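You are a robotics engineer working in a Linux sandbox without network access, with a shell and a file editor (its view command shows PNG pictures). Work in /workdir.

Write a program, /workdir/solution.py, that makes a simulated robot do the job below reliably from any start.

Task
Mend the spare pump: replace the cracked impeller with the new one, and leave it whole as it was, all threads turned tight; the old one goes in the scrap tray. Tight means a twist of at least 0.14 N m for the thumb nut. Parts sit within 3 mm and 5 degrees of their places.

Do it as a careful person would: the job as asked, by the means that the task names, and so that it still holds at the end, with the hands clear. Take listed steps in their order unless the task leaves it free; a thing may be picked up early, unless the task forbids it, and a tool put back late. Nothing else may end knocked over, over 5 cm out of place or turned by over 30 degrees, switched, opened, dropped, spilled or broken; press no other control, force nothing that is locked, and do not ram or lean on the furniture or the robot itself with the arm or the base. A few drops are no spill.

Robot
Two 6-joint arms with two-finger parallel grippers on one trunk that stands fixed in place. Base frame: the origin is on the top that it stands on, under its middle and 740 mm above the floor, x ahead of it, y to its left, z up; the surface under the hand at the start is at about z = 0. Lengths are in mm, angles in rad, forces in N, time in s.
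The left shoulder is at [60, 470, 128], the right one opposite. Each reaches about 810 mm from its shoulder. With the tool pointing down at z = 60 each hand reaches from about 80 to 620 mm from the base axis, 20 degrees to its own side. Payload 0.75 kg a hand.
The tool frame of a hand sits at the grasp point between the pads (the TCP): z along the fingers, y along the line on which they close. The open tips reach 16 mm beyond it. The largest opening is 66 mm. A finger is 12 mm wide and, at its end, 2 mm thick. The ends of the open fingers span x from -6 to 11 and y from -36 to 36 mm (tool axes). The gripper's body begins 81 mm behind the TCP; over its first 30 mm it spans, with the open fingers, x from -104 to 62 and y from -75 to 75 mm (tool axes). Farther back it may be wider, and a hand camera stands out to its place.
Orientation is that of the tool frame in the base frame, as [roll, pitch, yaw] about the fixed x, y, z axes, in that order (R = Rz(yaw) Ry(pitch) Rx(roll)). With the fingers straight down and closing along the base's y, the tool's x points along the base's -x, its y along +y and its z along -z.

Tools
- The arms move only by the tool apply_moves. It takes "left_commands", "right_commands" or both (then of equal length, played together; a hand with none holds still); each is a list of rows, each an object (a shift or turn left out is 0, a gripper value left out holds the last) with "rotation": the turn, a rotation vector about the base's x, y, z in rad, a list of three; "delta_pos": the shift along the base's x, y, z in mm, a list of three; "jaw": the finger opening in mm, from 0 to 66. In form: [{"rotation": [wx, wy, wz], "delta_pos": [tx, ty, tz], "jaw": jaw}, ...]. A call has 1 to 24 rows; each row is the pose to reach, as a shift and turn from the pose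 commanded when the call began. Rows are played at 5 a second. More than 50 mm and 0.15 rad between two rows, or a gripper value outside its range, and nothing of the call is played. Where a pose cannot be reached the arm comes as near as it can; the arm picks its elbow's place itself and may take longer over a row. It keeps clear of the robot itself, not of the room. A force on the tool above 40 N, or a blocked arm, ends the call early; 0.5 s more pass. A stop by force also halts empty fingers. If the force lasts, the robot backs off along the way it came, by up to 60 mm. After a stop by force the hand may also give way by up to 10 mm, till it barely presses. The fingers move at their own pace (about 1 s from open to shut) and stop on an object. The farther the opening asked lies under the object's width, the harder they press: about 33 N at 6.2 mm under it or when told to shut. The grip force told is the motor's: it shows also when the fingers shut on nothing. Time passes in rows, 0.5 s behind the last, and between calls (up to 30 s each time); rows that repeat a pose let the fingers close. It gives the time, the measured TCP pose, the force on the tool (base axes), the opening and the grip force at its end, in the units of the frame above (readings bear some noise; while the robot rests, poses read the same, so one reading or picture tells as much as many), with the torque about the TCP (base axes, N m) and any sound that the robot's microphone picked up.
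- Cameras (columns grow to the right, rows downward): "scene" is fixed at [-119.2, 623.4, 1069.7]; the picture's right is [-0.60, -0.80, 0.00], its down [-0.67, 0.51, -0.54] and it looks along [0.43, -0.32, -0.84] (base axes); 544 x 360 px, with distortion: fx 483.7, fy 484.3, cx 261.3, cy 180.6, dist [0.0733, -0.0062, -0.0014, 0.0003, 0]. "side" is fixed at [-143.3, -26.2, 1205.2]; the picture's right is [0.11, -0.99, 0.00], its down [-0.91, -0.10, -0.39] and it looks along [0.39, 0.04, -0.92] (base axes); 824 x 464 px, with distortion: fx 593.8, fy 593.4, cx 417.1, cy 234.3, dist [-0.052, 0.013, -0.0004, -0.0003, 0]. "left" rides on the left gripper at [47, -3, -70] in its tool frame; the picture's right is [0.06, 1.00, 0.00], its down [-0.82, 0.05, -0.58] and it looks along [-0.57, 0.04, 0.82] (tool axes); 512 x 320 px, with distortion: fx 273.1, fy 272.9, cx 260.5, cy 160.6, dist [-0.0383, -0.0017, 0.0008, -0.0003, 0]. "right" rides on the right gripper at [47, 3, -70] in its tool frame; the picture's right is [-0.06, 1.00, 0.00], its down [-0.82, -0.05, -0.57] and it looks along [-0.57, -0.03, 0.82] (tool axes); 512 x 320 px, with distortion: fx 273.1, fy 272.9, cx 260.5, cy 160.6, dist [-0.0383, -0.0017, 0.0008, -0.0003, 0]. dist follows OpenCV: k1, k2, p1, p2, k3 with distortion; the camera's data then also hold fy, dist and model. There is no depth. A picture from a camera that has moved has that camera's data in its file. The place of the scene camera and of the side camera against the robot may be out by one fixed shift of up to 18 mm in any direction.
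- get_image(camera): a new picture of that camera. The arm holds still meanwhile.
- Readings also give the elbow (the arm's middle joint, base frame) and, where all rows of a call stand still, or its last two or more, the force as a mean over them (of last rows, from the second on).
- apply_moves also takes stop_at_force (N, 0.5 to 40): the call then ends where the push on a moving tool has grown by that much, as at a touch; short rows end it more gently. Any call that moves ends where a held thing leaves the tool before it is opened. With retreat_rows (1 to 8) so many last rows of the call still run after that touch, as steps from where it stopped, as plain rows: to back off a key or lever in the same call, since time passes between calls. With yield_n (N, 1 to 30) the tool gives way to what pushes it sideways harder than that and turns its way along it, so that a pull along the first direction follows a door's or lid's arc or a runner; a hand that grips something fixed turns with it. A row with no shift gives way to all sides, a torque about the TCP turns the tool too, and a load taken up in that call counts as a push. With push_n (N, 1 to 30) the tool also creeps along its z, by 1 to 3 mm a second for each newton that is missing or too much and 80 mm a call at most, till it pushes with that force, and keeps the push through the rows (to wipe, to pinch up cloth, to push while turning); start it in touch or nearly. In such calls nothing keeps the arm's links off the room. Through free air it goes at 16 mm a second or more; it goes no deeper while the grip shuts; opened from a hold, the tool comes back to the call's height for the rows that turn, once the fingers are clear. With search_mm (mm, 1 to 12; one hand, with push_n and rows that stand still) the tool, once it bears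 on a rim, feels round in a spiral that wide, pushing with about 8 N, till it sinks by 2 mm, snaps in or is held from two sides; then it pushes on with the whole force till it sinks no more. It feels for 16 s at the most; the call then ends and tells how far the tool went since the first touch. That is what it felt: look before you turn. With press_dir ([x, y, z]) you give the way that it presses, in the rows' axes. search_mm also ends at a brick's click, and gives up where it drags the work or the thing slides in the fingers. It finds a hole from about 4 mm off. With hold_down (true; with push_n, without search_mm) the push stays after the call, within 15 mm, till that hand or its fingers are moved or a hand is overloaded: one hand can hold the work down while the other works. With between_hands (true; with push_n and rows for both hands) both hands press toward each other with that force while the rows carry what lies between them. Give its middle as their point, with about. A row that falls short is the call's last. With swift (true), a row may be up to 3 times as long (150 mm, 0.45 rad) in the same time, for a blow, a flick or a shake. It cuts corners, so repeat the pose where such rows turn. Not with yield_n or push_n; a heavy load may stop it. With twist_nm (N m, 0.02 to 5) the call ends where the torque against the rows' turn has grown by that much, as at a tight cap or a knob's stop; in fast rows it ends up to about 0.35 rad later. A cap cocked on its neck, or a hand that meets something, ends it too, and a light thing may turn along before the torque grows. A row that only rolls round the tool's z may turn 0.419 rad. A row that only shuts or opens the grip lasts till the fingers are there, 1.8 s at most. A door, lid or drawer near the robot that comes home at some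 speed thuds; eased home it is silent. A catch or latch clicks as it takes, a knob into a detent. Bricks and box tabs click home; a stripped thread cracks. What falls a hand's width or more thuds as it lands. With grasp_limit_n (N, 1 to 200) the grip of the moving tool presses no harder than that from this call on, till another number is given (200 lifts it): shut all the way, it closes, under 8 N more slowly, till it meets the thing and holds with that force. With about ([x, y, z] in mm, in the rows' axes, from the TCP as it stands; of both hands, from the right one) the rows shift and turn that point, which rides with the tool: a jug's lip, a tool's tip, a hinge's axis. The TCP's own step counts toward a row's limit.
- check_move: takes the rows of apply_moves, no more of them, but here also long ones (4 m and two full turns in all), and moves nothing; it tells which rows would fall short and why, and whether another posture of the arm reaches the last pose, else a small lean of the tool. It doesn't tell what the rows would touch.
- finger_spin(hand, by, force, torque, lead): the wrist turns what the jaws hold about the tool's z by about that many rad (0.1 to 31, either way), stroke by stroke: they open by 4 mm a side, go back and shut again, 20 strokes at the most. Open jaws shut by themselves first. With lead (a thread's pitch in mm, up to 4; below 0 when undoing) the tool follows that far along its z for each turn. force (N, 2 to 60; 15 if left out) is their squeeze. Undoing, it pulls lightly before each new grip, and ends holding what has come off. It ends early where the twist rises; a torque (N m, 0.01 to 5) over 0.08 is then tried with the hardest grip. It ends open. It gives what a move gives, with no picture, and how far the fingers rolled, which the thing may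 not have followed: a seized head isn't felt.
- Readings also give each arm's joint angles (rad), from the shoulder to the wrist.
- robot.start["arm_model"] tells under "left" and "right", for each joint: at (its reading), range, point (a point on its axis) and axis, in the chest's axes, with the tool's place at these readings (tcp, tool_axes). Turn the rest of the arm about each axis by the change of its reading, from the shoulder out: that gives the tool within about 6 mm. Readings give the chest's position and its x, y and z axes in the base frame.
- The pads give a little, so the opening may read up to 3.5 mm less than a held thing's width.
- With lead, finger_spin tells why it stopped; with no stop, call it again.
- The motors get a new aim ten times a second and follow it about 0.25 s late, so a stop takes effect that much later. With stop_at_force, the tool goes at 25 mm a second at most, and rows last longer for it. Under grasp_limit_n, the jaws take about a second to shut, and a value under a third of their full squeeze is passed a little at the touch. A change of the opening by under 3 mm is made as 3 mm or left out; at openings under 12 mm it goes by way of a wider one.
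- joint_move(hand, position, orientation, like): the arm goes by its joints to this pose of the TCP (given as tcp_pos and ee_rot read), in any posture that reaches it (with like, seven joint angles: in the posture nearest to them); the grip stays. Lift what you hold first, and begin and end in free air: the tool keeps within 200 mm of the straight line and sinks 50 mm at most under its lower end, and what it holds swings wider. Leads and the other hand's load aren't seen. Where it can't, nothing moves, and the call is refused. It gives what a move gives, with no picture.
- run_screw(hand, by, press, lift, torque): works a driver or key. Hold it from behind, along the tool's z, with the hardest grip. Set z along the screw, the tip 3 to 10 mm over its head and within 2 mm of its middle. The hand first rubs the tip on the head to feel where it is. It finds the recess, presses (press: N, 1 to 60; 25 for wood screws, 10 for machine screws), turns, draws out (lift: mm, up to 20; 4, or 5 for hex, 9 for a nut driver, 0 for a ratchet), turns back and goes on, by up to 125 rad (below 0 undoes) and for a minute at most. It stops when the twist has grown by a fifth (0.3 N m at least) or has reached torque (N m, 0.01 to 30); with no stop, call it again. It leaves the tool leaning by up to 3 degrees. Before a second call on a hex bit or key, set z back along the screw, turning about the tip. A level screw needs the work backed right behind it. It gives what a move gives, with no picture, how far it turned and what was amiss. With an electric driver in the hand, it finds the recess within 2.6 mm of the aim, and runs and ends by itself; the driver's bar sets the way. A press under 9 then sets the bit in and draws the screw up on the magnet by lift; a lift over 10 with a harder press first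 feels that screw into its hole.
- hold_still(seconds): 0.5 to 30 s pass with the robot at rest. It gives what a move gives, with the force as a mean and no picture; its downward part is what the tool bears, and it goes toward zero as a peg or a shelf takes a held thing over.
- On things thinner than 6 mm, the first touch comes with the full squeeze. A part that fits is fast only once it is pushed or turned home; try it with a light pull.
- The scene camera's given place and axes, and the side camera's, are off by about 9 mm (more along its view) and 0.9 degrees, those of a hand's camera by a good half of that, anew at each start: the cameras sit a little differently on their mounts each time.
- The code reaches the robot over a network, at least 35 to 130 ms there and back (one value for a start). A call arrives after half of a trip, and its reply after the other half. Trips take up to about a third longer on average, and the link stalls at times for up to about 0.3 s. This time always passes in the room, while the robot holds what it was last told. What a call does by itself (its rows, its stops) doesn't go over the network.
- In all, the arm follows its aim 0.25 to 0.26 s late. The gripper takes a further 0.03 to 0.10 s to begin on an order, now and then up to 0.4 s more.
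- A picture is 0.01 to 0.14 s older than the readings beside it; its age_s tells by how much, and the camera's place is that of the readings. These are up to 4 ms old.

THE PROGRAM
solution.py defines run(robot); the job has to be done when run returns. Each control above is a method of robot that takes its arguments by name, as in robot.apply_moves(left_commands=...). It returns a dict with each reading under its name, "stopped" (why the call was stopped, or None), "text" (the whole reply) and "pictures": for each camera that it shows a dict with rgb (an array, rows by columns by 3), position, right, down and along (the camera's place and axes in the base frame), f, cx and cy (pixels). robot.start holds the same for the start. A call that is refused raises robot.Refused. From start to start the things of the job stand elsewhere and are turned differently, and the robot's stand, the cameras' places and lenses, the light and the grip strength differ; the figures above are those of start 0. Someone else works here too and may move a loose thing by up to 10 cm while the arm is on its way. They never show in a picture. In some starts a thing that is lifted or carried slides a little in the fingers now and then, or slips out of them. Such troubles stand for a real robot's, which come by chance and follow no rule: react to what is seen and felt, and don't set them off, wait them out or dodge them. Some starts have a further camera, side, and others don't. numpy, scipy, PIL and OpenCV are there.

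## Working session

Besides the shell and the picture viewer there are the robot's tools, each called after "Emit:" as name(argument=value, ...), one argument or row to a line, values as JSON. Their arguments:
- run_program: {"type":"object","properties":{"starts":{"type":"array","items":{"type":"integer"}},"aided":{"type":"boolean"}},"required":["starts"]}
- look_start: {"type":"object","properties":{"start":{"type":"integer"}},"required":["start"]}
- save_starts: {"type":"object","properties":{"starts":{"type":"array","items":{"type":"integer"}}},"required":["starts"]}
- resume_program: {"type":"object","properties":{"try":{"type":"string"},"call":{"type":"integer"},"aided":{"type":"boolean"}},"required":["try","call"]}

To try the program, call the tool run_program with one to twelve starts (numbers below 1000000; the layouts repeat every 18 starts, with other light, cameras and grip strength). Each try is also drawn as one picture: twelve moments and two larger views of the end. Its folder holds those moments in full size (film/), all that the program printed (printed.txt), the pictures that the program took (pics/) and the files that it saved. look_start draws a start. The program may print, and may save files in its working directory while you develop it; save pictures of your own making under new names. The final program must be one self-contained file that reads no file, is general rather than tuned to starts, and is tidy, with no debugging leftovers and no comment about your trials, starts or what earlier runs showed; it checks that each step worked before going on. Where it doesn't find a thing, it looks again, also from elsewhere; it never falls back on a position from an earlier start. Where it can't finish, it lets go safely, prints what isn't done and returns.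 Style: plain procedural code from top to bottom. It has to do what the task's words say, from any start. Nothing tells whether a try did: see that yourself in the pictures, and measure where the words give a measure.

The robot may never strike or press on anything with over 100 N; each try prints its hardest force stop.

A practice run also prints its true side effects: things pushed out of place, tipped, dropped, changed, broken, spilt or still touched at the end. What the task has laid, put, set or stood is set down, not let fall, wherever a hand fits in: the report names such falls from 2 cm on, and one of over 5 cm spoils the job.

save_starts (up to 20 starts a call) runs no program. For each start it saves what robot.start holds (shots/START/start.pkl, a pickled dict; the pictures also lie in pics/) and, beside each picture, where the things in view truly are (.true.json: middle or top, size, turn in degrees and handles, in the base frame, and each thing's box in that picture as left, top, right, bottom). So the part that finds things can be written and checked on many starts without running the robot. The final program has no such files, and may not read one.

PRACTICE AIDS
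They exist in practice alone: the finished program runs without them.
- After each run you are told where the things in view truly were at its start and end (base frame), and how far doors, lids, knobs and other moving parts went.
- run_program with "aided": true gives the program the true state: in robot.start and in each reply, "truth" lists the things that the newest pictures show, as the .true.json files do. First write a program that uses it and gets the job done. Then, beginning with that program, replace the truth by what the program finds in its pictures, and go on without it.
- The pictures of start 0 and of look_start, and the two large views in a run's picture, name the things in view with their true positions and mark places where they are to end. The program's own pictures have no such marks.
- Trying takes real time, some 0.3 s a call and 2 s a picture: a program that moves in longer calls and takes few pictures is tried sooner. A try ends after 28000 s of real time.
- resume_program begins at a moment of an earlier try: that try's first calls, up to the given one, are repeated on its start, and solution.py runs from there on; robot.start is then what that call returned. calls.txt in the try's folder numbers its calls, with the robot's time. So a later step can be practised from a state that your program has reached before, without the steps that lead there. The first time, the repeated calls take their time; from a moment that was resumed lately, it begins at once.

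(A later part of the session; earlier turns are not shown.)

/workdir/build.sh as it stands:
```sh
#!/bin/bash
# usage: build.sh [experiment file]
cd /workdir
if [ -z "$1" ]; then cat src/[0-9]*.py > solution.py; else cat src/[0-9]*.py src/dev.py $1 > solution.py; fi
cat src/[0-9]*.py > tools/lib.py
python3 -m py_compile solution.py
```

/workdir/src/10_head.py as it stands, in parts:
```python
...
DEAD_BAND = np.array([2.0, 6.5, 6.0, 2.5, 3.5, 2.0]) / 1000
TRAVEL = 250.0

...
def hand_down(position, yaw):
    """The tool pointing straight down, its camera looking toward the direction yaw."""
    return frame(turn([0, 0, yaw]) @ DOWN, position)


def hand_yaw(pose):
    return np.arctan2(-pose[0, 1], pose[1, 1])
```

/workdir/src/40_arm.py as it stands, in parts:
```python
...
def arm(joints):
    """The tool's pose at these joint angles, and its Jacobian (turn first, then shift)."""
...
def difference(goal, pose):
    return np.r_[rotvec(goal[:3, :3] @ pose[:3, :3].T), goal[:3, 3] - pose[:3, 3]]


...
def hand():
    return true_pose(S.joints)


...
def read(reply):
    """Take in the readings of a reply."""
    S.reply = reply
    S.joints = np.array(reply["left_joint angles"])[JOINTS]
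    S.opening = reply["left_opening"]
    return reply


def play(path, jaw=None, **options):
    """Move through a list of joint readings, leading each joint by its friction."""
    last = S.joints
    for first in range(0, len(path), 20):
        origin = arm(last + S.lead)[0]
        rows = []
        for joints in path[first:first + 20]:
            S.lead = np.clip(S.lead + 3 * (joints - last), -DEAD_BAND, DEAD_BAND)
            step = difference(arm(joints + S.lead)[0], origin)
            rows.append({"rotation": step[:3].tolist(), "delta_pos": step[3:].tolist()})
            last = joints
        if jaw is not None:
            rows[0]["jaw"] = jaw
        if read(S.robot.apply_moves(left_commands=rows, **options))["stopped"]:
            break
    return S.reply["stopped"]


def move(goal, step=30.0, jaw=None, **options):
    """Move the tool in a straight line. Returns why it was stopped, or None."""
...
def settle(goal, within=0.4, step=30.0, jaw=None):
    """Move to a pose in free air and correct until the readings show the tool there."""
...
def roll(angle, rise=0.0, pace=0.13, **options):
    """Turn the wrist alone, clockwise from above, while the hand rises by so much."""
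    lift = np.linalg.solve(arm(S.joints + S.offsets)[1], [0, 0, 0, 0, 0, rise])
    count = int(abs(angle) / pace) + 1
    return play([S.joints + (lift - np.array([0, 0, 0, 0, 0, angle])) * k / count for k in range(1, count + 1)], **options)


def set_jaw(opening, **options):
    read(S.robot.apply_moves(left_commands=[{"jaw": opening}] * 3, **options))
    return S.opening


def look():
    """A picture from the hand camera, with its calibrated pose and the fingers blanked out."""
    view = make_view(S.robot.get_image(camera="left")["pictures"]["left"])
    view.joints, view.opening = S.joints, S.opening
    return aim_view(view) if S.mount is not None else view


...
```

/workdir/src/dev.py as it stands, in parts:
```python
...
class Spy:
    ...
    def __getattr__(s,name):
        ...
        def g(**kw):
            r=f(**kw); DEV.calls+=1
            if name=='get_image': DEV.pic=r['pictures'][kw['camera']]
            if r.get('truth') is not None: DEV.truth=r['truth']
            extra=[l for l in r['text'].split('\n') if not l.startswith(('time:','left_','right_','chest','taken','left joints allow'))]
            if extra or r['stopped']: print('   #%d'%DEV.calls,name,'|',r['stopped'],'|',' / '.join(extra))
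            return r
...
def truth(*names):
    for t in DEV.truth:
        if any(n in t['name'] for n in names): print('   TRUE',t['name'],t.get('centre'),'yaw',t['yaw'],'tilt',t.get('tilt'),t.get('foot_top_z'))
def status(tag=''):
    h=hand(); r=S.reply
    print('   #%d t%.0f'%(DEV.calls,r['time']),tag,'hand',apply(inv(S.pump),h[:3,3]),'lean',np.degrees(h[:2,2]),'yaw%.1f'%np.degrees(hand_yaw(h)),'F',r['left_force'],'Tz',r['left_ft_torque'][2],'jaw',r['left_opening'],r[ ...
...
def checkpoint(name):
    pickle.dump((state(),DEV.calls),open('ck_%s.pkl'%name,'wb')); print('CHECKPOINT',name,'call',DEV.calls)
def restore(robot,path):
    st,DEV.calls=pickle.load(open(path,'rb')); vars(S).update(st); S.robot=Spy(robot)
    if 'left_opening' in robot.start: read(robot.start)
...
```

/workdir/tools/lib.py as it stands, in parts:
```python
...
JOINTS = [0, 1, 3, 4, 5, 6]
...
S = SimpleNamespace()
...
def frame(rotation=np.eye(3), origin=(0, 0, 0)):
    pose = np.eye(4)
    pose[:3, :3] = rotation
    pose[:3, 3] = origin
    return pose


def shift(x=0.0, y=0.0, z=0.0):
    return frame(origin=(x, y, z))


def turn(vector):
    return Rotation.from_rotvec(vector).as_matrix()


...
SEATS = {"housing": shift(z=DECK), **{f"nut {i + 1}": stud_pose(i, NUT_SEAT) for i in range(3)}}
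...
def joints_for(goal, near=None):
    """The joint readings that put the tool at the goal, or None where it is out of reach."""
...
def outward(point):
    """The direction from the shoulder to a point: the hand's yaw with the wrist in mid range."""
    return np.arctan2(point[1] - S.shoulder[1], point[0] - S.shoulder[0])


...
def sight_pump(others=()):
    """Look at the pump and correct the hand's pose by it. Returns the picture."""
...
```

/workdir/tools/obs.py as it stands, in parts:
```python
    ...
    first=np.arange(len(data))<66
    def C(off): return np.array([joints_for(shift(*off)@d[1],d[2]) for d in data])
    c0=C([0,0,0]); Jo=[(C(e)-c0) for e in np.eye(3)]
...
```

```bash
cd /workdir; sed -i 's/def C(off): return np.array(\[joints_for(shift(\*off)@d\[1\],d\[2\]) for d in data\])/def C(off): return np.array([(lambda x:d[2] if x is None else x)(joints_for(shift(*off)@d[1],d[2])) for d in data])/' tools/obs.py; OMP_NUM_THREADS=1 python3 tools/obs.py 009_start0 009_start3
```

```text
[[-3.05 -1.82  0.03 -3.05 -1.83 -3.05]
 [ 3.05  1.22  3.11  3.05  2.2   3.05]]
009_start0 first off [-3.24  1.4   9.53] rms [3.04 8.96 5.17 3.3  3.92 4.9 ] raw [3.08 9.54 6.98 3.3  4.53 4.93]
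[[ -2.36   7.64  -3.72  -2.09   2.31 -19.09]
 [  5.51 -21.4  -23.15  -0.6   22.3    3.16]]
tau std [0.21 0.43 1.26 0.11 0.99 0.03]
009_start0 all off [ -4.09 -10.54 -20.12] rms [19.31 38.22 60.54 10.9  32.97 19.16] raw [19.31 38.65 63.18 10.9  34.6  19.21]
[[ -2.46  15.61 -14.78   1.34  12.75  56.67]
 [ 38.37  43.98 -22.69   0.19 -32.91  38.17]]
tau std [0.2  0.37 1.22 0.12 0.82 0.02]
big [ 35.23  25.36  56.39   0.87 -83.87  37.63] [ 0.25 -0.21 -0.51  0.18  0.01 -0.01]
mid [ 32.22  25.57  43.71  -1.6  -71.59  29.59] [ 0.05  0.2   1.08  0.06  0.37 -0.01]
mid [ 33.62  20.55  44.01   2.37 -74.13  32.14] [-0.29  0.17  1.33 -0.17  0.59  0.02]
mid [ 33.19  17.7   50.39   2.82 -81.22  29.19] [ 0.09 -0.04 -0.02  0.11  0.13 -0.01]
mid [ 34.47  15.18  56.87   2.27 -74.86  27.62] [-0.09 -0.13 -0.9  -0.04 -0.64  0.02]
tiny [ 34.11  15.    54.2    2.19 -73.02  27.22] [-0.17 -0.12 -0.01 -0.08 -0.11  0.02]
tiny [ 35.82  14.25  52.02   1.93 -74.11  28.92] [-0.07  0.23 -0.55 -0.08 -0.71 -0.04]
tiny [ 32.11  13.96  52.92   2.41 -76.62  27.08] [ 0.13  0.04 -0.2   0.09 -0.34 -0.01]
tiny [ 36.26  12.65  54.09   1.86 -76.57  29.4 ] [ 0.04  0.12 -0.5   0.02 -0.4  -0.01]
tiny [ 36.14  12.39  54.49   2.07 -76.68  31.27] [-0.01  0.07 -0.66 -0.02 -0.59  0.  ]
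zero [ 36.72  11.88  52.64   1.29 -76.42  31.79] [-0.07  0.04 -0.49 -0.03 -0.46 -0.03]
big [ 24.06  11.6   43.47   3.64 -69.77  17.59] [-0.18  0.32  1.44 -0.11  0.84  0.01]
mid [ 22.33  11.12  42.43   3.42 -64.02  25.35] [-0.14  0.21  1.79 -0.12  1.16  0.04]
mid [ 20.47  10.72  51.61   1.47 -75.48  22.3 ] [-0.01  0.01  0.64 -0.01  0.63  0.06]
mid [ 26.17   7.07  50.3    1.73 -74.07  28.9 ] [-0.12  0.47  1.4  -0.13  0.82 -0.01]
mid [ 28.59 -10.4   58.32  -2.71 -68.5   25.38] [ 0.13  0.17 -0.55  0.02 -0.67 -0.01]
tiny [ 29.27  -9.6   56.2   -2.71 -73.2   26.09] [-0.28  0.97  0.92 -0.24  0.04 -0.  ]
tiny [ 28.57 -10.5   57.9   -2.71 -73.99  23.38] [-0.47  0.22 -0.09 -0.28 -0.33 -0.  ]
tiny [ 29.82 -11.63  60.07  -2.71 -75.05  24.59] [-0.37  0.3  -0.64 -0.2  -0.67  0.01]
tiny [ 27.09  -9.4   57.92  -2.71 -75.11  23.82] [ 0.04 -0.15 -1.69  0.03 -1.16  0.  ]
tiny [ 27.56 -10.37  57.73  -2.72 -74.97  24.29] [ 0.09 -0.12 -2.15  0.03 -1.59  0.03]
zero [ 27.56 -10.37  57.73  -2.72 -74.97  24.29] [-0.57 -0.   -1.62 -0.3  -1.26  0.  ]
big [ 19.58   5.35  38.56  -2.48 -69.52  13.71] [-0.15  0.02 -1.66 -0.07 -1.12  0.02]
mid [ 19.01   7.2   36.95  -1.61 -67.62  18.19] [ 0.16 -0.45 -1.97  0.18 -1.07  0.03]
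mid [ 17.41  15.47  25.63  -1.03 -65.8   12.32] [-0.18  0.74  1.04 -0.04  0.32 -0.  ]
mid [ 17.88  27.95  26.82  -1.2  -68.7   21.54] [-0.08  0.12  1.   -0.05  0.78  0.  ]
mid [ 20.51  31.02  20.98  -1.38 -58.58  17.94] [ 0.11  0.14  1.4   0.09  0.84 -0.01]
tiny [ 20.25  27.57  24.45  -1.59 -63.54  17.53] [ 0.05  0.53  1.76  0.06  0.87 -0.02]
tiny [ 20.11  28.07  21.57  -1.59 -62.14  17.39] [-0.08  0.18  1.37 -0.    0.84  0.01]
tiny [ 19.11  30.84  23.15  -1.62 -64.5   16.39] [ 0.03  0.09  1.27  0.03  0.83 -0.  ]
tiny [ 17.77  27.84  28.5   -1.65 -66.84  15.05] [-0.01  0.07  0.41  0.02  0.32  0.01]
tiny [ 18.69  26.65  31.43  -1.43 -68.63  16.11] [ 0.2  -0.29 -0.37  0.16 -0.01  0.01]
zero [ 18.69  26.65  31.43  -1.43 -68.63  16.11] [ 0.16 -0.27 -0.08  0.11  0.19 -0.  ]
[[-3.05 -1.82  0.03 -3.05 -1.83 -3.05]
 [ 3.05  1.22  3.11  3.05  2.2   3.05]]
009_start3 first off [-0.73  0.49  3.91] rms [2.47 8.98 5.14 3.63 4.28 3.57] raw [ 2.47 10.91  7.29  3.79  4.44  3.66]
[[ -0.79  12.16  -3.6   -8.56   1.09 -34.27]
 [  1.08 -19.2  -10.95   1.2    3.98   0.87]]
tau std [0.24 0.51 1.44 0.13 1.1  0.02]
009_start3 all off [ -3.59  -8.15 -18.25] rms [17.99 36.54 56.87  9.88 31.21 17.36] raw [18.07 37.98 60.79  9.88 33.24 17.66]
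[[ -8.34  24.68 -16.38  -1.61  12.63 138.03]
 [ 33.71  33.28 -22.35   1.55 -27.11  35.91]]
tau std [0.2  0.42 1.31 0.12 0.91 0.02]
big [ 32.94  16.44  56.01   0.43 -75.98  37.29] [-0.04 -0.64 -0.78 -0.07  0.06  0.02]
mid [ 26.84   9.27  45.62  -1.78 -71.55  24.23] [0.26 0.36 1.62 0.25 0.64 0.02]
mid [ 30.3   11.27  44.92   2.17 -74.09  23.88] [-0.13  0.37  1.26 -0.14  0.37  0.01]
mid [ 27.87   8.37  53.33   1.63 -75.18  25.91] [-0.   -0.4  -0.7   0.09 -0.03  0.03]
mid [ 31.96   5.77  54.62   1.2  -68.48  24.97] [-0.2  -0.12 -1.3  -0.15 -0.87  0.01]
tiny [ 31.78   4.8   50.7    0.65 -68.6   24.78] [ 0.16 -0.05 -1.01  0.1  -0.74 -0.01]
tiny [ 33.18   4.54  48.24   1.13 -65.87  26.18] [-0.03  0.14 -0.65 -0.02 -0.69 -0.  ]
tiny [ 31.86   4.47  48.99   1.1  -66.55  24.87] [ 0.11  0.11 -0.54  0.05 -0.56 -0.04]
tiny [ 33.56   2.92  50.29   1.14 -66.3   26.56] [-0.2   0.   -0.99 -0.13 -0.75  0.02]
tiny [ 35.55   2.62  50.67   1.2  -66.38  28.54] [-0.27 -0.24 -1.09 -0.21 -0.62  0.  ]
zero [ 35.55   3.62  48.67   1.2  -66.38  28.54] [-0.3   0.05 -0.93 -0.18 -0.72  0.01]
big [ 20.58   5.2   41.4    5.56 -66.66  18.15] [ 0.34  0.6   1.69  0.1   0.88 -0.01]
mid [ 18.87   0.77  51.34   3.34 -68.9   21.97] [ 0.01  0.35  1.65 -0.02  1.04 -0.01]
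mid [ 16.01   2.36  57.57   4.4  -76.36  13.95] [-0.15  0.22  0.79 -0.1   0.62  0.03]
mid [ 19.76   0.64  50.37   6.67 -74.99  21.61] [-0.12  0.3   1.79 -0.19  1.3  -0.03]
mid [ 17.15 -16.8   59.27   9.25 -68.3   19.08] [-0.26  0.35 -0.66 -0.2  -0.76  0.01]
tiny [ 17.83 -16.    57.15   9.25 -67.01  19.8 ] [-0.38  0.11 -0.74 -0.24 -0.73 -0.02]
tiny [ 17.14 -16.9   58.85   9.25 -67.79  19.09] [-0.27 -0.08 -1.28 -0.15 -1.04  0.02]
tiny [ 16.38 -18.04  61.02   8.24 -68.85  19.3 ] [-0.02 -0.07 -1.13 -0.05 -0.9   0.01]
tiny [ 15.65 -17.81  61.89   8.24 -70.92  18.52] [ 0.09 -0.65 -1.89  0.02 -1.06  0.  ]
tiny [ 16.12 -17.78  57.68   8.24 -68.76  18.99] [-0.04 -0.18 -1.84 -0.04 -1.25  0.01]
zero [ 16.12 -17.78  56.68   8.24 -68.76  18.99] [ 0.23 -0.05 -1.8   0.11 -1.28  0.02]
big [ 18.35  -2.11  38.79   0.44 -66.65  16.51] [ 0.02  0.13 -1.65  0.01 -1.2   0.01]
mid [ 17.75   2.62  34.28   2.28 -62.74  15.97] [ 0.04  0.05 -1.9   0.08 -1.29 -0.01]
mid [ 16.17  10.94  23.96   0.86 -57.96  18.11] [ 0.01  0.44  0.85 -0.05  0.21  0.02]
mid [ 14.65  25.35  25.33   5.69 -62.94  25.37] [-0.16  0.03  0.9  -0.21  0.74 -0.03]
mid [ 17.1   20.95  21.13  -1.74 -58.95  17.42] [ 0.18  0.32  1.47  0.1   0.78 -0.01]
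tiny [ 17.06  20.99  25.03  -1.74 -60.89  17.38] [0.33 0.63 1.77 0.21 0.81 0.01]
tiny [ 16.92  19.49  28.15  -1.75 -61.51  17.24] [ 0.    0.72  2.03 -0.04  0.93 -0.04]
tiny [ 15.93  18.24  27.77  -1.77 -63.88  16.25] [-0.03  0.7   1.94 -0.03  0.95 -0.04]
tiny [ 14.57  15.25  34.09  -1.81 -66.21  14.89] [ 0.32 -0.06  0.67  0.17  0.58  0.  ]
tiny [ 15.59  14.03  36.84  -1.78 -67.73  15.9 ] [-0.08 -0.36 -0.08 -0.04  0.22 -0.04]
zero [ 15.59  14.03  36.84  -1.78 -67.73  15.9 ] [ 0.05 -0.11  0.05  0.01  0.14 -0.03]
```

```bash
cd /workdir; cat > tools/obs.py <<'EOF'
import sys,pickle; sys.path.insert(0,'tools')
from lib import *
np.set_printoptions(precision=2,suppress=True,linewidth=200)
for run in sys.argv[1:]:
    data,model,chest=pickle.load(open('runs/%s/obs.pkl'%run,'rb'))
    S.model,S.chest=model,chest; S.offsets=np.zeros(6); S.correction=frame(); S.shoulder=np.array(model['point'][0][:2]); S.limits=np.array(model['range'])[JOINTS]+[-1,1]
    data=data[:66]
    Q=np.array([d[2] for d in data]); 
    def C(off): return np.array([joints_for(shift(*off)@d[1],d[2]) for d in data])
    c0=C([0,0,0]); Jo=[(C(e)-c0) for e in np.eye(3)]
    f=least_squares(lambda o:((c0+sum(a*J for a,J in zip(o,Jo))-Q)[:,[0,1,2]]-np.r_[0,o[3],o[4]]).ravel()*1000,np.zeros(5))
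    print(f.x)
    L=(c0+sum(a*J for a,J in zip(f.x,Jo))-Q)*1000
    for k in range(0,45):
        d=data[k]; a=np.arctan2(d[5][1]-470,d[5][0]-60); R=turn([0,0,-a])
        print('%5s'%d[0],L[k],R@d[3],R@d[4])
EOF
OMP_NUM_THREADS=1 python3 tools/obs.py 009_start0
```

```text
[-1.08  1.63  8.93 -0.02 -0.02]
start [ -1.81  -5.81 -25.68  -2.73  19.99  -4.5 ] [ 0.15 -0.17 -0.3 ] [ 0.04 -0.02 -0.01]
  big [ -2.72  -3.69 -14.15   0.86  15.75  -0.25] [ 0.83 -0.87  1.7 ] [-0.    0.18 -0.01]
  mid [ -5.6   -2.86 -27.15  -1.96  27.62  -8.42] [-2.68 -0.14 -2.2 ] [-0.03 -0.16 -0.01]
  mid [ -3.87  -7.25 -27.25   1.85  24.99  -5.15] [-3.67  1.01 -2.3 ] [-0.03 -0.14  0.02]
  mid [ -4.32 -10.6  -20.51   2.37  17.95  -8.37] [-0.13 -0.29  0.5 ] [-0.06  0.1  -0.01]
  mid [ -2.82 -14.3  -13.27   1.38  24.78 -10.01] [2.46 0.27 0.7 ] [-0.02 -0.16  0.02]
 tiny [ -3.27 -14.5  -15.91   1.37  26.62 -10.46] [-0.33  0.54 -0.3 ] [-0.03 -0.17  0.02]
 tiny [ -1.63 -15.24 -17.97   1.38  25.4   -8.83] [ 2.59  0.42 -0.7 ] [-0.01 -0.19 -0.04]
 tiny [ -4.99 -15.2  -17.33   1.35  22.72 -10.15] [ 0.81 -0.43 -0.5 ] [-0.   -0.17 -0.01]
 tiny [ -1.3  -16.9  -15.92   1.38  23.01  -8.5 ] [ 2.   -0.12  0.2 ] [ 0.01 -0.01 -0.01]
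 tiny [ -1.28 -17.25 -15.5    1.45  22.95  -6.48] [2.41 0.05 0.1 ] [ 0.01 -0.11  0.  ]
 zero [ -1.51 -17.08 -17.63   1.75  22.95  -6.69] [1.74 0.35 0.  ] [-0.04 -0.11 -0.03]
  big [  0.31  -4.28 -32.52   3.63  22.1   -6.11] [-4.92  0.41 -2.6 ] [ 0.03 -0.14  0.01]
  mid [ -1.27  -3.27 -35.58   3.53  28.58   2.55] [-6.76  0.24 -3.  ] [ 0.06 -0.18  0.04]
  mid [ -3.21  -4.78 -24.6    1.65  16.64   0.33] [-2.34 -0.13 -0.3 ] [0.03 0.17 0.06]
  mid [  2.79  -8.52 -25.78   2.    18.06   7.45] [-4.34  0.32 -2.5 ] [ 0.06 -0.04 -0.01]
  mid [  5.09 -25.15 -19.29  -2.3   24.43   4.27] [ 2.49 -0.3  -0.1 ] [ 0.05 -0.17 -0.01]
 tiny [  5.79 -24.24 -21.56  -2.29  19.77   5.02] [-1.12  0.67 -3.1 ] [ 0.09 -0.17  0.  ]
 tiny [  5.07 -25.19 -19.79  -2.29  18.96   2.27] [ 0.81  1.14 -0.7 ] [ 0.06 -0.16  0.  ]
 tiny [  6.32 -26.47 -17.43  -2.3   17.85   3.49] [3.44 0.87 0.3 ] [0.03 0.01 0.01]
 tiny [  3.59 -24.43 -19.28  -2.31  17.68   2.71] [ 6.55 -0.11  2.6 ] [0.01 0.14 0.  ]
 tiny [  4.03 -25.38 -19.53  -2.31  17.87   3.15] [ 8.37 -0.31  2.9 ] [0.05 0.07 0.03]
 zero [  4.03 -25.38 -19.53  -2.31  17.87   3.15] [6.51 1.39 2.  ] [0.05 0.04 0.  ]
  big [  2.24 -27.78 -15.97  -2.49  18.15  -3.6 ] [6.32 0.35 1.9 ] [0.   0.14 0.02]
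  mid [  1.53 -28.73 -14.26  -1.78  19.52   0.72] [ 6.04 -0.51  2.9 ] [-0.08  0.12  0.03]
  mid [  0.01 -19.27 -26.79  -1.18  21.37  -5.02] [-1.74  0.47 -2.4 ] [-0.06 -0.01  0.  ]
  mid [  0.54  -8.28 -23.21  -1.36  17.69   4.85] [-3.19  0.21 -0.7 ] [0.01 0.15 0.  ]
  mid [  3.13  -3.37 -30.63  -2.05  27.5    0.43] [-4.93 -0.26 -1.9 ] [-0.04 -0.13 -0.01]
 tiny [  3.16  -7.58 -26.48  -2.03  22.57   0.5 ] [-5.19 -0.07 -3.  ] [-0.05 -0.14 -0.02]
 tiny [  3.04  -6.98 -29.45  -2.03  23.94   0.38] [-4.68  0.19 -1.8 ] [-0.04 -0.08  0.01]
 tiny [  2.05  -4.44 -27.48  -2.06  21.42  -0.61] [-4.55 -0.07 -1.5 ] [-0.02 -0.07  0.  ]
 tiny [  0.63  -7.57 -22.06  -2.09  19.14  -2.04] [-1.26 -0.   -0.3 ] [-0.02  0.07  0.01]
 tiny [  1.67  -8.94 -19.19  -2.1   17.64  -1.02] [ 0.66 -0.54  1.2 ] [-0.05  0.11  0.01]
 zero [  1.67  -8.94 -19.19  -2.1   17.64  -1.02] [-0.35 -0.41  0.9 ] [-0.03  0.11  0.  ]
  big [ -4.57 -22.71 -31.44  -1.32  22.42  -0.09] [ 0.03  0.54 -2.9 ] [-0.01 -0.12  0.01]
  mid [  5.18 -11.4  -31.81  -2.19  23.26   2.48] [-1.98  0.49 -3.9 ] [-0.04 -0.15 -0.03]
  mid [  6.13 -19.35 -29.44  -4.69  19.14   8.62] [2.76 0.7  1.1 ] [-0.04  0.2   0.  ]
  mid [  3.97  -3.1  -38.12  -5.16  28.84   2.52] [-4.59  0.8  -3.9 ] [-0.02 -0.16 -0.01]
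  mid [ -1.65 -21.24 -17.64   0.73  15.65  -7.62] [ 4.84 -0.26  2.9 ] [-0.01  0.15  0.  ]
 tiny [ -0.77 -16.47 -24.84   0.7   18.09  -6.75] [1.47 0.09 0.6 ] [-0.04  0.08  0.02]
 tiny [ -1.63 -15.89 -24.65   0.73  17.31  -7.6 ] [1.43 0.22 0.9 ] [-0.08  0.07  0.01]
 tiny [ -2.23 -16.4  -24.97   0.74  20.13  -7.2 ] [1.87 0.46 1.1 ] [-0.05  0.17  0.02]
 tiny [ -4.47 -15.75 -24.91   0.81  19.38  -7.41] [ 0.94 -0.11  0.1 ] [-0.01  0.14  0.01]
 tiny [ -4.29 -15.69 -25.13   0.8   19.55  -7.25] [ 2.03 -0.61  0.7 ] [-0.03  0.13  0.03]
 zero [ -4.29 -15.69 -25.13   0.8   19.55  -7.25] [ 1.26 -0.14  1.  ] [-0.06  0.09  0.03]
```

```bash
cd /workdir; python3 - <<'EOF'
import re
p='src/10_head.py'; s=open(p).read()
s=s.replace("TRAVEL = 250.0","SAG = np.array([0.0, 7.0, 8.0, 0.0, 0.0, 0.0]) / 1000\nTRAVEL = 250.0")
open(p,'w').write(s)
p='src/40_arm.py'; s=open(p).read()
s=s.replace("origin = arm(last + S.lead)[0]","origin = arm(last + S.lead - SAG)[0]").replace("step = difference(arm(joints + S.lead)[0], origin)","step = difference(arm(joints + S.lead - SAG)[0], origin)")
open(p,'w').write(s)
EOF
cat > src/x1.py <<'EOF'
def rise_by(h,step=1.5,**o):
    return move(shift(z=h)@hand(),step,**o)
def unscrew(index):
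    name=f'nut {index+1}'
    axis=(S.pump@SEATS[name])[:3,3]
    yaw=outward(axis)-2.8
    settle(hand_down(axis+[0,0,75],yaw),5,jaw=30)
    settle(hand_down(axis+[0,0,40],yaw),2)
    sight_pump()
    goal=hand_down(axis+[0,0,20.5],yaw)
    settle(goal,0.7,step=8)
    status('at nut')
    for stroke in range(9):
        set_jaw(0); 
        if stroke==0: status('grip')
        roll(-5.6,0.9,0.4); status('turned')
        if stroke>=3:
            z=hand()[2,3]
            st=rise_by(9,stop_at_force=12); status('pulled %.1f'%(hand()[2,3]-z))
            if not st: break
        set_jaw(28)
        roll(5.6,0,0.4)
        goal=shift(z=0.9)@goal
        settle(goal,1.0); status('back')
    S.fitted.remove(name)
    rise_by(50,20); look(); truth('nut')
def put(xy,z,yaw=None,jaw=34):
    yaw=outward(xy) if yaw is None else yaw
    settle(hand_down([*hand()[:2,3],215],hand_yaw(hand())),5)
    settle(hand_down([*xy,215],yaw),5)
    settle(hand_down([*xy,z+8],yaw),2); status('above')
    move(hand_down([*xy,z-8],yaw),1.0,stop_at_force=8); status('down')
    set_jaw(jaw); status('open')
    settle(hand_down([*xy,z+40],yaw),5); look()
    settle(hand_down([*xy,215],yaw),5)
@guarded
def run(robot):
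    restore(robot,'/workdir/runs/006_start0/ck_cal.pkl')
    for i,xy in enumerate([(340,330),(290,350),(240,370)]):
        unscrew(i)
        put(xy,20.5)
        truth('nut')
    checkpoint('nuts')
EOF
./build.sh src/x1.py
```

```text
(no output)
```

Emit:
resume_program(
  try="006_start0",
  call=17,
  aided=true,
)

```text
start 0: the program ran to its end; ended at 361 s after 186 calls; force stops 0; side effects: none; picture: runs/010_start0/film.png
truly, at the start (base frame, mm): new impeller middle [397.0, 198.0, 11.0], turned -115.0 degrees; pump housing middle [245.0, 200.0, 117.0], turned -90.0 degrees; thumb nut middle [298.0, 200.0, 132.0], turned -90.0 degrees; thumb nut middle [230.0, 244.0, 132.0], turned -90.0 degrees; thumb nut middle [230.0, 156.0, 132.0], turned -90.0 degrees; scrap top [259.0, 66.0, 4.0], turned 178.0 degrees; leaflet middle [554.0, 503.0, 133.0], turned -94.0 degrees; scrap tray middle [259.0, 66.0, 14.0], turned 178.0 degrees
truly, at the end (base frame, mm): new impeller middle [397.0, 198.0, 11.0], turned -115.0 degrees; pump housing middle [245.0, 200.0, 117.0], turned -90.0 degrees; thumb nut middle [345.0, 340.0, 8.0], turned -156.0 degrees; thumb nut middle [293.0, 360.0, 8.0], turned -154.0 degrees; thumb nut middle [243.0, 379.0, 8.0], turned 159.0 degrees; scrap top [259.0, 66.0, 4.0], turned 178.0 degrees; leaflet middle [554.0, 503.0, 133.0], turned -94.0 degrees; scrap tray middle [259.0, 66.0, 14.0], turned 178.0 degrees
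row's line, as far along as the tool got | stopped in row 7 (left hand): the force on the tool changed by as much as was asked; the commanded pose now lies on the row's line, as far along as the tool got
   #175 t314 pulled 1.9 hand [-21.12 -44.23 151.33] lean [0.06 0.23] yaw96.8 F [-0.2, 1.3, 6.3] Tz -0.03 jaw 19.6 33.7
   #179 t320 back hand [-19.96 -42.69 150.02] lean [0.15 0.21] yaw136.3 F [-0.6, 2.8, -1.8] Tz -0.01 jaw 27.5 0.0
   #181 t325 turned hand [-20.94 -43.34 150.17] lean [0.16 0.4 ] yaw96.7 F [-1.4, 1.2, -7.5] Tz -0.04 jaw 19.4 32.1
   #182 apply_moves | stopped in row 6 (left hand): the force on the tool changed by as much as was asked; the commanded pose now lies on the row's line, as far along as the tool got | stopped in row 6 (left hand): the force on the tool changed by as much as was asked; the commanded pose now lies on the row's line, as far along as the tool got
   #182 t327 pulled 0.2 hand [-20.82 -43.55 150.4 ] lean [-0.02  0.76] yaw96.9 F [0.4, -0.4, 0.2] Tz -0.03 jaw 19.4 33.3
   #188 t335 back hand [-20.53 -43.47 151.4 ] lean [0.43 0.03] yaw136.0 F [1.1, -1.4, -1.9] Tz 0.02 jaw 28.4 0.1
   #190 t340 turned hand [-20.73 -44.23 152.92] lean [0.01 0.08] yaw96.5 F [1.4, -2.0, -0.2] Tz 0.02 jaw 19.8 32.5
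   #191 t342 pulled 6.4 hand [-20.98 -43.72 159.32] lean [ 0.06 -0.03] yaw96.7 F [1.0, -0.3, -3.4] Tz -0.06 jaw 19.8 33.2
   TRUE thumb nut [345.0, 340.0, 8.0] yaw -156.0 tilt 0 [0.0, 16.0]
   TRUE thumb nut [293.0, 360.0, 8.0] yaw -154.0 tilt 0 [0.0, 16.0]
   TRUE thumb nut [230.0, 157.0, 194.0] yaw -76.0 tilt 0 [186.0, 202.0]
   #198 t355 above hand [ -8.02 181.28  28.04] lean [-0.06 -0.05] yaw-29.3 F [-0.1, -0.5, 0.8] Tz -0.02 jaw 19.8 33.4
   #199 apply_moves | stopped in row 6 (left hand): the force on the tool changed by as much as was asked; the commanded pose now lies on the row's line, as far along as the tool got | stopped in row 6 (left hand): the force on the tool changed by as much as was asked; the commanded pose now lies on the row's line, as far along as the tool got
   #199 t356 down hand [ -7.54 180.65  24.28] lean [ 0.03 -0.  ] yaw-29.0 F [-0.4, -1.1, 3.0] Tz 0.01 jaw 19.8 32.5
   #200 t358 open hand [ -8.78 181.29  24.29] lean [-0.32  0.19] yaw-29.0 F [-0.9, 0.4, -0.2] Tz 0.0 jaw 33.7 0.0
   TRUE thumb nut [345.0, 340.0, 8.0] yaw -156.0 tilt 0 [0.0, 16.0]
   TRUE thumb nut [293.0, 360.0, 8.0] yaw -154.0 tilt 0 [0.0, 16.0]
   TRUE thumb nut [243.0, 379.0, 8.0] yaw 159.0 tilt 0 [0.0, 16.0]
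CHECKPOINT nuts call 203
```

```bash
cd /workdir; grep -v "stopped in row" runs/010_start0/printed.txt | cut -c1-170; sed -i "s/if extra or r\['stopped'\]: print('   #%d'%DEV.calls,name,'|',r\['stopped'\],'|',' \/ '.join(extra))/extra=[l for l in extra if 'changed by as much as was asked' not in l]\n            if extra: print('   #%d'%DEV.calls,name,'|',' \/ '.join(extra))/" src/dev.py; grep -n extra src/dev.py
```

```text
   #20 pump fit 0.89 [-0.12 -0.2  -0.02] [ 1.16 -1.    0.76]
   #23 t36 at nut hand [ 48.71  -0.22 144.6 ] lean [-0.18  0.22] yaw148.8 F [1.0, 0.3, -2.1] Tz -0.04 jaw 29.9 0.1
   #24 t38 grip hand [ 49.08  -0.64 145.18] lean [-0.11  0.13] yaw148.9 F [1.6, -2.1, -4.3] Tz 0.01 jaw 19.8 33.0
   #25 t41 turned hand [ 47.95  -1.04 145.68] lean [-0.92  0.28] yaw109.5 F [3.1, -3.9, 0.1] Tz 0.0 jaw 19.8 33.0
   #34 t52 back hand [ 48.52  -0.49 147.17] lean [0.28 0.  ] yaw148.7 F [1.3, -1.2, -0.9] Tz -0.01 jaw 27.7 0.0
   #36 t57 turned hand [ 47.52  -0.57 147.91] lean [0.39 0.17] yaw109.4 F [2.1, -2.4, -2.7] Tz 0.02 jaw 19.4 33.4
   #39 t62 back hand [ 48.48  -0.48 146.3 ] lean [ 0.23 -0.11] yaw148.9 F [0.2, -0.2, 2.1] Tz 0.04 jaw 28.4 0.0
   #41 t67 turned hand [ 47.67  -0.57 146.22] lean [0.02 0.01] yaw109.0 F [-0.4, 0.5, -2.1] Tz 0.01 jaw 19.4 33.1
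   #45 t73 back hand [ 48.37  -0.35 147.17] lean [ 0.16 -0.02] yaw148.5 F [3.6, -3.7, -0.4] Tz 0.01 jaw 28.4 0.2
   #47 t78 turned hand [ 47.47  -0.33 147.75] lean [-0.05  0.1 ] yaw109.1 F [0.4, -1.7, -11.1] Tz -0.01 jaw 19.8 32.6
   #48 t80 pulled 2.0 hand [ 47.29   1.06 149.72] lean [-0.24  0.69] yaw109.5 F [-0.9, 1.8, 6.3] Tz 0.02 jaw 19.8 32.5
   #51 t86 back hand [ 48.15  -0.22 147.75] lean [-0.26 -0.21] yaw148.8 F [1.3, -1.3, -0.4] Tz -0.01 jaw 27.7 0.1
   #53 t91 turned hand [ 47.71  -0.4  147.9 ] lean [-0.12 -0.25] yaw109.1 F [1.8, -4.4, 1.2] Tz -0.03 jaw 19.4 33.2
   #54 t92 pulled 0.0 hand [ 47.71  -0.4  147.9 ] lean [-0.12 -0.25] yaw109.4 F [0.8, -1.7, 4.4] Tz 0.0 jaw 19.4 33.1
   #58 t99 back hand [ 47.93  -0.4  148.68] lean [-0.13  0.33] yaw148.5 F [-2.8, 3.7, -0.8] Tz -0.02 jaw 28.4 0.1
   #60 t104 turned hand [ 47.91  -0.76 149.26] lean [-0.24  0.69] yaw109.0 F [-0.5, 1.3, -3.6] Tz -0.05 jaw 19.4 33.4
   #61 t105 pulled -0.0 hand [ 48.16  -0.54 149.25] lean [-0.33  0.62] yaw109.2 F [0.5, -0.4, 3.4] Tz -0.01 jaw 19.4 32.9
   #67 t113 back hand [ 48.38  -0.32 151.76] lean [ 0.42 -0.18] yaw148.8 F [1.7, 0.2, -1.7] Tz 0.0 jaw 28.4 0.0
   #69 t118 turned hand [ 47.28  -0.57 152.64] lean [0.39 0.09] yaw109.3 F [2.7, -2.1, -0.2] Tz 0.03 jaw 19.8 33.7
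   #70 t120 pulled 6.9 hand [ 47.    -0.21 159.5 ] lean [0.35 0.14] yaw109.5 F [0.5, -0.2, -2.9] Tz -0.01 jaw 19.8 32.9
   TRUE thumb nut [297.0, 200.0, 193.0] yaw -9.0 tilt 1 [185.0, 201.0]
   TRUE thumb nut [230.0, 244.0, 132.0] yaw -90.0 tilt 0 [124.0, 140.0]
   TRUE thumb nut [230.0, 156.0, 132.0] yaw -90.0 tilt 0 [124.0, 140.0]
   #77 t133 above hand [ 92.52 143.47  27.74] lean [-0.01  0.06] yaw-26.8 F [-5.3, 2.7, 1.3] Tz -0.01 jaw 19.4 32.6
   #78 t135 down hand [ 93.79 142.19  24.63] lean [ 0.45 -0.18] yaw-26.7 F [0.6, -1.1, 3.7] Tz -0.01 jaw 19.4 33.2
   #79 t136 open hand [ 93.66 141.91  24.63] lean [ 0.41 -0.25] yaw-26.8 F [1.0, -1.8, 0.3] Tz -0.01 jaw 34.3 0.1
   TRUE thumb nut [345.0, 340.0, 8.0] yaw -156.0 tilt 0 [0.0, 16.0]
   TRUE thumb nut [230.0, 244.0, 132.0] yaw -90.0 tilt 0 [124.0, 140.0]
   TRUE thumb nut [230.0, 156.0, 132.0] yaw -90.0 tilt 0 [124.0, 140.0]
   #86 pump fit 0.94 [ 0.02 -0.26  0.1 ] [-0.23  0.13 -0.42]
   #88 t150 at nut hand [-20.25  43.03 144.33] lean [-0.26  0.32] yaw144.1 F [1.2, 0.5, -0.3] Tz -0.04 jaw 30.4 0.1
   #89 t151 grip hand [-20.11  43.49 144.04] lean [-0.2   0.43] yaw144.1 F [3.0, -1.9, 4.0] Tz -0.01 jaw 19.8 33.3
   #90 t155 turned hand [-20.62  43.69 144.33] lean [-0.46  0.67] yaw105.0 F [1.1, 0.2, -3.2] Tz -0.01 jaw 19.4 33.4
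   #93 t160 back hand [-20.02  42.74 146.36] lean [ 0.19 -0.35] yaw144.2 F [1.8, -3.7, 0.8] Tz 0.0 jaw 28.4 0.1
   #95 t165 turned hand [-20.33  42.51 146.94] lean [ 0.1  -0.54] yaw104.4 F [2.1, -2.5, -12.6] Tz -0.06 jaw 19.6 33.2
   #99 t172 back hand [-20.96  43.68 144.92] lean [0.03 0.37] yaw144.2 F [0.7, 1.4, 0.7] Tz 0.01 jaw 28.6 0.0
   #101 t177 turned hand [-20.81  44.61 145.5 ] lean [-0.23  0.82] yaw104.4 F [0.7, 0.4, -1.5] Tz -0.04 jaw 19.8 32.7
   #104 t182 back hand [-20.27  43.91 147.79] lean [ 0.1 -0.4] yaw144.2 F [2.4, -3.6, 1.2] Tz 0.05 jaw 27.7 0.1
   #106 t187 turned hand [-20.67  43.66 148.95] lean [ 0.12 -0.67] yaw104.4 F [0.9, -3.4, -7.0] Tz -0.05 jaw 19.4 32.8
   #107 t188 pulled -0.0 hand [-20.32  44.15 148.94] lean [-0.   -0.48] yaw104.9 F [0.4, -1.1, 1.7] Tz 0.02 jaw 19.4 33.1
   #111 t195 back hand [-20.98  43.1  148.36] lean [-0.19  0.22] yaw144.2 F [0.0, 0.2, -3.8] Tz 0.0 jaw 28.4 0.1
   #113 t200 turned hand [-20.52  43.46 149.51] lean [-0.32  0.27] yaw104.3 F [-0.8, 1.5, -3.8] Tz 0.01 jaw 19.6 33.1
   #114 t202 pulled 1.4 hand [-20.27  44.09 150.95] lean [-0.69  0.51] yaw104.6 F [-0.7, 1.2, -2.0] Tz 0.01 jaw 19.4 32.7
   #117 t207 back hand [-19.89  43.73 149.22] lean [0.03 0.1 ] yaw143.7 F [-1.9, 2.2, -1.2] Tz 0.03 jaw 28.4 0.1
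   #119 t212 turned hand [-20.35  42.86 149.82] lean [0.4  0.28] yaw104.0 F [-0.7, 0.7, -4.8] Tz -0.03 jaw 19.8 33.3
   #120 t214 pulled -0.0 hand [-20.59  43.04 149.81] lean [0.12 0.5 ] yaw104.5 F [1.9, -1.6, 4.5] Tz 0.01 jaw 19.8 32.6
   #125 t221 back hand [-20.21  43.87 150.95] lean [-0.19  0.02] yaw144.4 F [0.4, -0.6, -3.1] Tz -0.01 jaw 27.7 0.1
   #127 t226 turned hand [-20.08  44.18 152.67] lean [-0.36 -0.16] yaw104.9 F [-1.0, -0.7, 0.5] Tz 0.01 jaw 19.6 33.1
   #128 t228 pulled 7.8 hand [-19.05  44.32 160.48] lean [-0.32 -0.21] yaw105.2 F [0.4, -0.9, -2.9] Tz 0.08 jaw 19.6 32.8
   TRUE thumb nut [345.0, 340.0, 8.0] yaw -156.0 tilt 0 [0.0, 16.0]
   TRUE thumb nut [232.0, 244.0, 195.0] yaw -20.0 tilt 0 [187.0, 203.0]
   TRUE thumb nut [230.0, 156.0, 132.0] yaw -90.0 tilt 0 [124.0, 140.0]
   #135 t241 above hand [ 43.43 161.88  27.94] lean [ 0.34 -0.15] yaw-27.5 F [0.8, 0.0, 1.8] Tz 0.01 jaw 19.6 32.9
   #136 t243 down hand [ 41.98 160.53  22.88] lean [ 0.34 -0.16] yaw-27.6 F [1.3, -0.2, 0.9] Tz -0.01 jaw 19.6 33.2
   #137 t245 open hand [ 40.55 161.25  22.87] lean [-0.07  0.06] yaw-28.0 F [1.5, -1.1, 0.3] Tz -0.04 jaw 33.7 0.1
   TRUE thumb nut [345.0, 340.0, 8.0] yaw -156.0 tilt 0 [0.0, 16.0]
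   TRUE thumb nut [293.0, 360.0, 8.0] yaw -154.0 tilt 0 [0.0, 16.0]
   TRUE thumb nut [230.0, 156.0, 132.0] yaw -90.0 tilt 0 [124.0, 140.0]
   #144 pump fit 0.94 [-0.03  0.21  0.01] [ 0.15  0.1  -0.44]
   #145 t258 at nut hand [-20.77 -43.58 145.53] lean [ 0.18 -0.1 ] yaw135.9 F [-0.7, -0.7, 2.7] Tz 0.05 jaw 29.7 0.0
   #146 t259 grip hand [-20.91 -43.82 144.52] lean [-0.09 -0.16] yaw135.6 F [-0.1, 0.5, 4.7] Tz -0.03 jaw 19.4 32.8
   #147 t262 turned hand [-20.74 -44.05 145.38] lean [-0.26 -0.25] yaw96.4 F [0.6, -1.6, 1.1] Tz -0.02 jaw 19.4 33.5
   #152 t270 back hand [-20.3  -43.74 146.11] lean [ 0.11 -0.19] yaw135.9 F [2.0, -5.5, -1.0] Tz -0.07 jaw 28.4 0.0
   #154 t274 turned hand [-20.67 -43.67 147.41] lean [ 0.03 -0.23] yaw96.6 F [2.8, -6.9, -5.9] Tz -0.02 jaw 19.8 32.5
   #158 t281 back hand [-20.01 -43.95 147.26] lean [-0.04 -0.27] yaw136.0 F [-1.7, 1.7, -0.3] Tz -0.01 jaw 27.7 0.0
   #160 t286 turned hand [-21.15 -43.05 145.62] lean [-1.02  0.65] yaw96.8 F [-0.7, 0.1, 3.7] Tz -0.03 jaw 19.6 33.1
   #165 t294 back hand [-20.35 -43.31 147.41] lean [-0.22  0.09] yaw135.9 F [-1.7, 4.1, -2.1] Tz -0.04 jaw 27.5 0.1
   #167 t298 turned hand [-20.64 -43.69 147.87] lean [-1.35  0.93] yaw96.6 F [-3.3, 4.8, 3.9] Tz 0.0 jaw 19.4 33.1
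   #168 t300 pulled -0.0 hand [-20.47 -43.59 147.87] lean [-1.31  0.96] yaw96.8 F [0.2, -0.4, 0.1] Tz 0.0 jaw 19.4 32.6
   #172 t307 back hand [-20.13 -43.95 148.36] lean [ 0.38 -0.25] yaw136.3 F [0.3, -0.7, -1.5] Tz 0.02 jaw 28.4 0.0
   #174 t312 turned hand [-20.97 -44.53 149.44] lean [0.08 0.18] yaw96.7 F [1.6, -0.9, -4.1] Tz -0.02 jaw 19.8 33.1
   #175 t314 pulled 1.9 hand [-21.12 -44.23 151.33] lean [0.06 0.23] yaw96.8 F [-0.2, 1.3, 6.3] Tz -0.03 jaw 19.6 33.7
   #179 t320 back hand [-19.96 -42.69 150.02] lean [0.15 0.21] yaw136.3 F [-0.6, 2.8, -1.8] Tz -0.01 jaw 27.5 0.0
   #181 t325 turned hand [-20.94 -43.34 150.17] lean [0.16 0.4 ] yaw96.7 F [-1.4, 1.2, -7.5] Tz -0.04 jaw 19.4 32.1
   #182 t327 pulled 0.2 hand [-20.82 -43.55 150.4 ] lean [-0.02  0.76] yaw96.9 F [0.4, -0.4, 0.2] Tz -0.03 jaw 19.4 33.3
   #188 t335 back hand [-20.53 -43.47 151.4 ] lean [0.43 0.03] yaw136.0 F [1.1, -1.4, -1.9] Tz 0.02 jaw 28.4 0.1
   #190 t340 turned hand [-20.73 -44.23 152.92] lean [0.01 0.08] yaw96.5 F [1.4, -2.0, -0.2] Tz 0.02 jaw 19.8 32.5
   #191 t342 pulled 6.4 hand [-20.98 -43.72 159.32] lean [ 0.06 -0.03] yaw96.7 F [1.0, -0.3, -3.4] Tz -0.06 jaw 19.8 33.2
   TRUE thumb nut [345.0, 340.0, 8.0] yaw -156.0 tilt 0 [0.0, 16.0]
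   TRUE thumb nut [293.0, 360.0, 8.0] yaw -154.0 tilt 0 [0.0, 16.0]
   TRUE thumb nut [230.0, 157.0, 194.0] yaw -76.0 tilt 0 [186.0, 202.0]
   #198 t355 above hand [ -8.02 181.28  28.04] lean [-0.06 -0.05] yaw-29.3 F [-0.1, -0.5, 0.8] Tz -0.02 jaw 19.8 33.4
   #199 t356 down hand [ -7.54 180.65  24.28] lean [ 0.03 -0.  ] yaw-29.0 F [-0.4, -1.1, 3.0] Tz 0.01 jaw 19.8 32.5
   #200 t358 open hand [ -8.78 181.29  24.29] lean [-0.32  0.19] yaw-29.0 F [-0.9, 0.4, -0.2] Tz 0.0 jaw 33.7 0.0
   TRUE thumb nut [345.0, 340.0, 8.0] yaw -156.0 tilt 0 [0.0, 16.0]
   TRUE thumb nut [293.0, 360.0, 8.0] yaw -154.0 tilt 0 [0.0, 16.0]
   TRUE thumb nut [243.0, 379.0, 8.0] yaw 159.0 tilt 0 [0.0, 16.0]
CHECKPOINT nuts call 203
14:            extra=[l for l in r['text'].split('\n') if not l.startswith(('time:','left_','right_','chest','taken','left joints allow'))]
15:            extra=[l for l in extra if 'changed by as much as was asked' not in l]
16:            if extra: print('   #%d'%DEV.calls,name,'|',' / '.join(extra))
```

```bash
cd /workdir; cat > src/x1.py <<'EOF'
def rise_by(h,step=1.5,**o):
    return move(shift(z=h)@hand(),step,**o)
def put(xy,z,yaw=None,jaw=34,high=215):
    yaw=outward(xy) if yaw is None else yaw
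    settle(hand_down([*hand()[:2,3],high],hand_yaw(hand())),5)
    settle(hand_down([*xy,high],yaw),5)
    settle(hand_down([*xy,z+8],yaw),2); status('above')
    move(hand_down([*xy,z-8],yaw),1.0,stop_at_force=8); status('down')
    set_jaw(jaw); status('open')
    settle(hand_down([*xy,z+40],yaw),5); look()
    settle(hand_down([*xy,high],yaw),5)
@guarded
def run(robot):
    restore(robot,'/workdir/runs/010_start0/ck_nuts.pkl')
    axis=S.pump[:3,3]
    yaw=outward(axis)+np.pi/2*0+0.9
    settle(hand_down(axis+[0,0,215],yaw),5,jaw=38); look()
    settle(hand_down(axis+[0,0,175],yaw),2)
    sight_pump()
    settle(hand_down(axis+[0,0,146],yaw),0.7,step=8); status('at')
    set_jaw(0); status('grip'); look()
    for k in range(7):
        rise_by(10,2.5,stop_at_force=20); status('lift'); 
        if k in(0,3,6): look(); truth('hous')
    S.fitted.remove('housing')
    rise_by(40,20); look(); truth('hous')
    put((130,290),146-83,yaw,44,260); truth('')
    checkpoint('open')
    for dy,h,back in((0,200,30),(1.5,200,30),(-1.5,200,30),(2.7,200,30),(0,165,0),(1.5,165,0),(-1.5,165,0),(2.7,165,0),(-2.7,165,0),(0,190,70),(1.5,190,70),(-1.5,190,70),(2.7,190,70)):
        y=outward(axis)+dy
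        settle(hand_down(axis+[-back*np.cos(y),-back*np.sin(y),h],y),5,jaw=66); 
        try: sight_pump()
        except Failed: pass
    truth('')
EOF
./build.sh src/x1.py
```

```text
(no output)
```

Emit:
resume_program(
  try="010_start0",
  call=203,
  aided=true,
)

```text
start 0: the program ran to its end; ended at 500 s after 68 calls; force stops 0; side effects: none; picture: runs/011_start0/film.png
truly, at the start (base frame, mm): new impeller middle [397.0, 198.0, 11.0], turned -115.0 degrees; pump housing middle [245.0, 200.0, 117.0], turned -90.0 degrees; thumb nut middle [298.0, 200.0, 132.0], turned -90.0 degrees; thumb nut middle [230.0, 244.0, 132.0], turned -90.0 degrees; thumb nut middle [230.0, 156.0, 132.0], turned -90.0 degrees; scrap top [259.0, 66.0, 4.0], turned 178.0 degrees; leaflet middle [554.0, 503.0, 133.0], turned -94.0 degrees; scrap tray middle [259.0, 66.0, 14.0], turned 178.0 degrees
truly, at the end (base frame, mm): new impeller middle [397.0, 198.0, 11.0], turned -115.0 degrees; pump housing middle [131.0, 297.0, 34.0], turned -90.0 degrees; shaft cap middle [250.0, 200.0, 114.0], turned -90.0 degrees; thumb nut middle [345.0, 340.0, 8.0], turned -145.0 degrees; thumb nut middle [294.0, 359.0, 8.0], turned -154.0 degrees; thumb nut middle [245.0, 378.0, 8.0], turned 145.0 degrees; cracked impeller middle [250.0, 200.0, 96.0], turned -90.0 degrees; scrap top [259.0, 66.0, 4.0], turned 178.0 degrees; scrap tray middle [259.0, 66.0, 14.0], turned 178.0 degrees
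t379 lift hand [  0.05   0.39 212.09] lean [-0.55  0.62] yaw-5.1 F [0.9, -1.5, -3.7] Tz -0.06 jaw 22.7 33.1
   TRUE pump housing [246.0, 201.0, 185.0] yaw -90.0 tilt 0 [151.0, 219.0]
   TRUE pump housing [247.0, 200.0, 227.0] yaw -90.0 tilt 0 [192.0, 261.0]
   #227 t385 above hand [-116.13   97.97   71.04] lean [-0.01  0.03] yaw-5.2 F [0.0, -1.0, 2.4] Tz -0.01 jaw 22.7 32.7
   #228 t388 down hand [-114.62   96.91   61.8 ] lean [-0.28 -0.2 ] yaw-5.4 F [-0.1, 1.8, 0.0] Tz -0.01 jaw 22.7 33.2
   #229 t390 open hand [-114.01   97.17   61.79] lean [-0.1  -0.13] yaw-5.4 F [0.2, -1.9, -0.1] Tz -0.03 jaw 43.8 0.0
   TRUE new impeller [397.0, 198.0, 11.0] yaw -115.0 tilt 0 [0.0, 22.0]
   TRUE pump housing [131.0, 297.0, 34.0] yaw -90.0 tilt 0 [0.0, 68.0]
   TRUE thumb nut [345.0, 340.0, 8.0] yaw -145.0 tilt 0 [0.0, 16.0]
   TRUE thumb nut [294.0, 359.0, 8.0] yaw -154.0 tilt 0 [0.0, 16.0]
   TRUE thumb nut [245.0, 378.0, 8.0] yaw 145.0 tilt 0 [0.0, 16.0]
   TRUE scrap None yaw 178.0 tilt None None
   TRUE scrap tray [259.0, 66.0, 14.0] yaw 178.0 tilt 0 [0.0, 28.0]
CHECKPOINT open call 232
   #234 pump fit 0.97 [ 0.28 -0.01  0.07] [ 0.29  1.34 -0.83]
   #236 pump fit 0.97 [-0.21  0.15 -0.13] [-0.74 -2.03  0.01]
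   #239 pump fit 0.97 [ 0.02 -0.28  0.09] [2.39 1.86 0.4 ]
   #243 pump fit 0.97 [-0.16  0.11 -0.08] [-0.99 -2.74 -0.32]
   #246 pump fit 0.92 [ 0.19 -0.11  0.16] [-0.8   2.52  0.44]
   #248 pump fit 0.92 [-0.03  0.03 -0.28] [-0.01 -2.24 -0.11]
   #251 pump fit 0.88 [-0.   -0.06  0.14] [ 1.59  2.11 -0.09]
   #255 pump fit 0.99 [-0.04  0.05  0.03] [-0.65 -2.02  0.22]
   #259 pump fit 0.93 [ 0.19 -0.1   0.17] [1.19 0.64 0.04]
   #262 pump fit 0.84 [0.25 0.19 0.05] [-2.02  1.51 -1.03]
   #264 pump fit 0.94 [-0.38  0.21 -0.06] [-0.61 -2.27  0.79]
   #267 pump fit 0.90 [ 0.16 -0.58  0.05] [ 2.46  2.19 -0.12]
   #271 pump fit 0.95 [-0.33  0.25 -0.13] [-1.26 -2.58 -0.1 ]
   TRUE new impeller [397.0, 198.0, 11.0] yaw -115.0 tilt 0 [0.0, 22.0]
   TRUE pump housing [131.0, 297.0, 34.0] yaw -90.0 tilt 0 [0.0, 68.0]
   TRUE shaft cap [250.0, 200.0, 114.0] yaw -90.0 tilt 0 [108.0, 120.0]
   TRUE thumb nut [345.0, 340.0, 8.0] yaw -145.0 tilt 0 [0.0, 16.0]
   TRUE thumb nut [294.0, 359.0, 8.0] yaw -154.0 tilt 0 [0.0, 16.0]
   TRUE thumb nut [245.0, 378.0, 8.0] yaw 145.0 tilt 0 [0.0, 16.0]
   TRUE cracked impeller [250.0, 200.0, 96.0] yaw -90.0 tilt 0 [85.0, 107.0]
   TRUE scrap None yaw 178.0 tilt None None
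   TRUE scrap tray [259.0, 66.0, 14.0] yaw 178.0 tilt 0 [0.0, 28.0]
```

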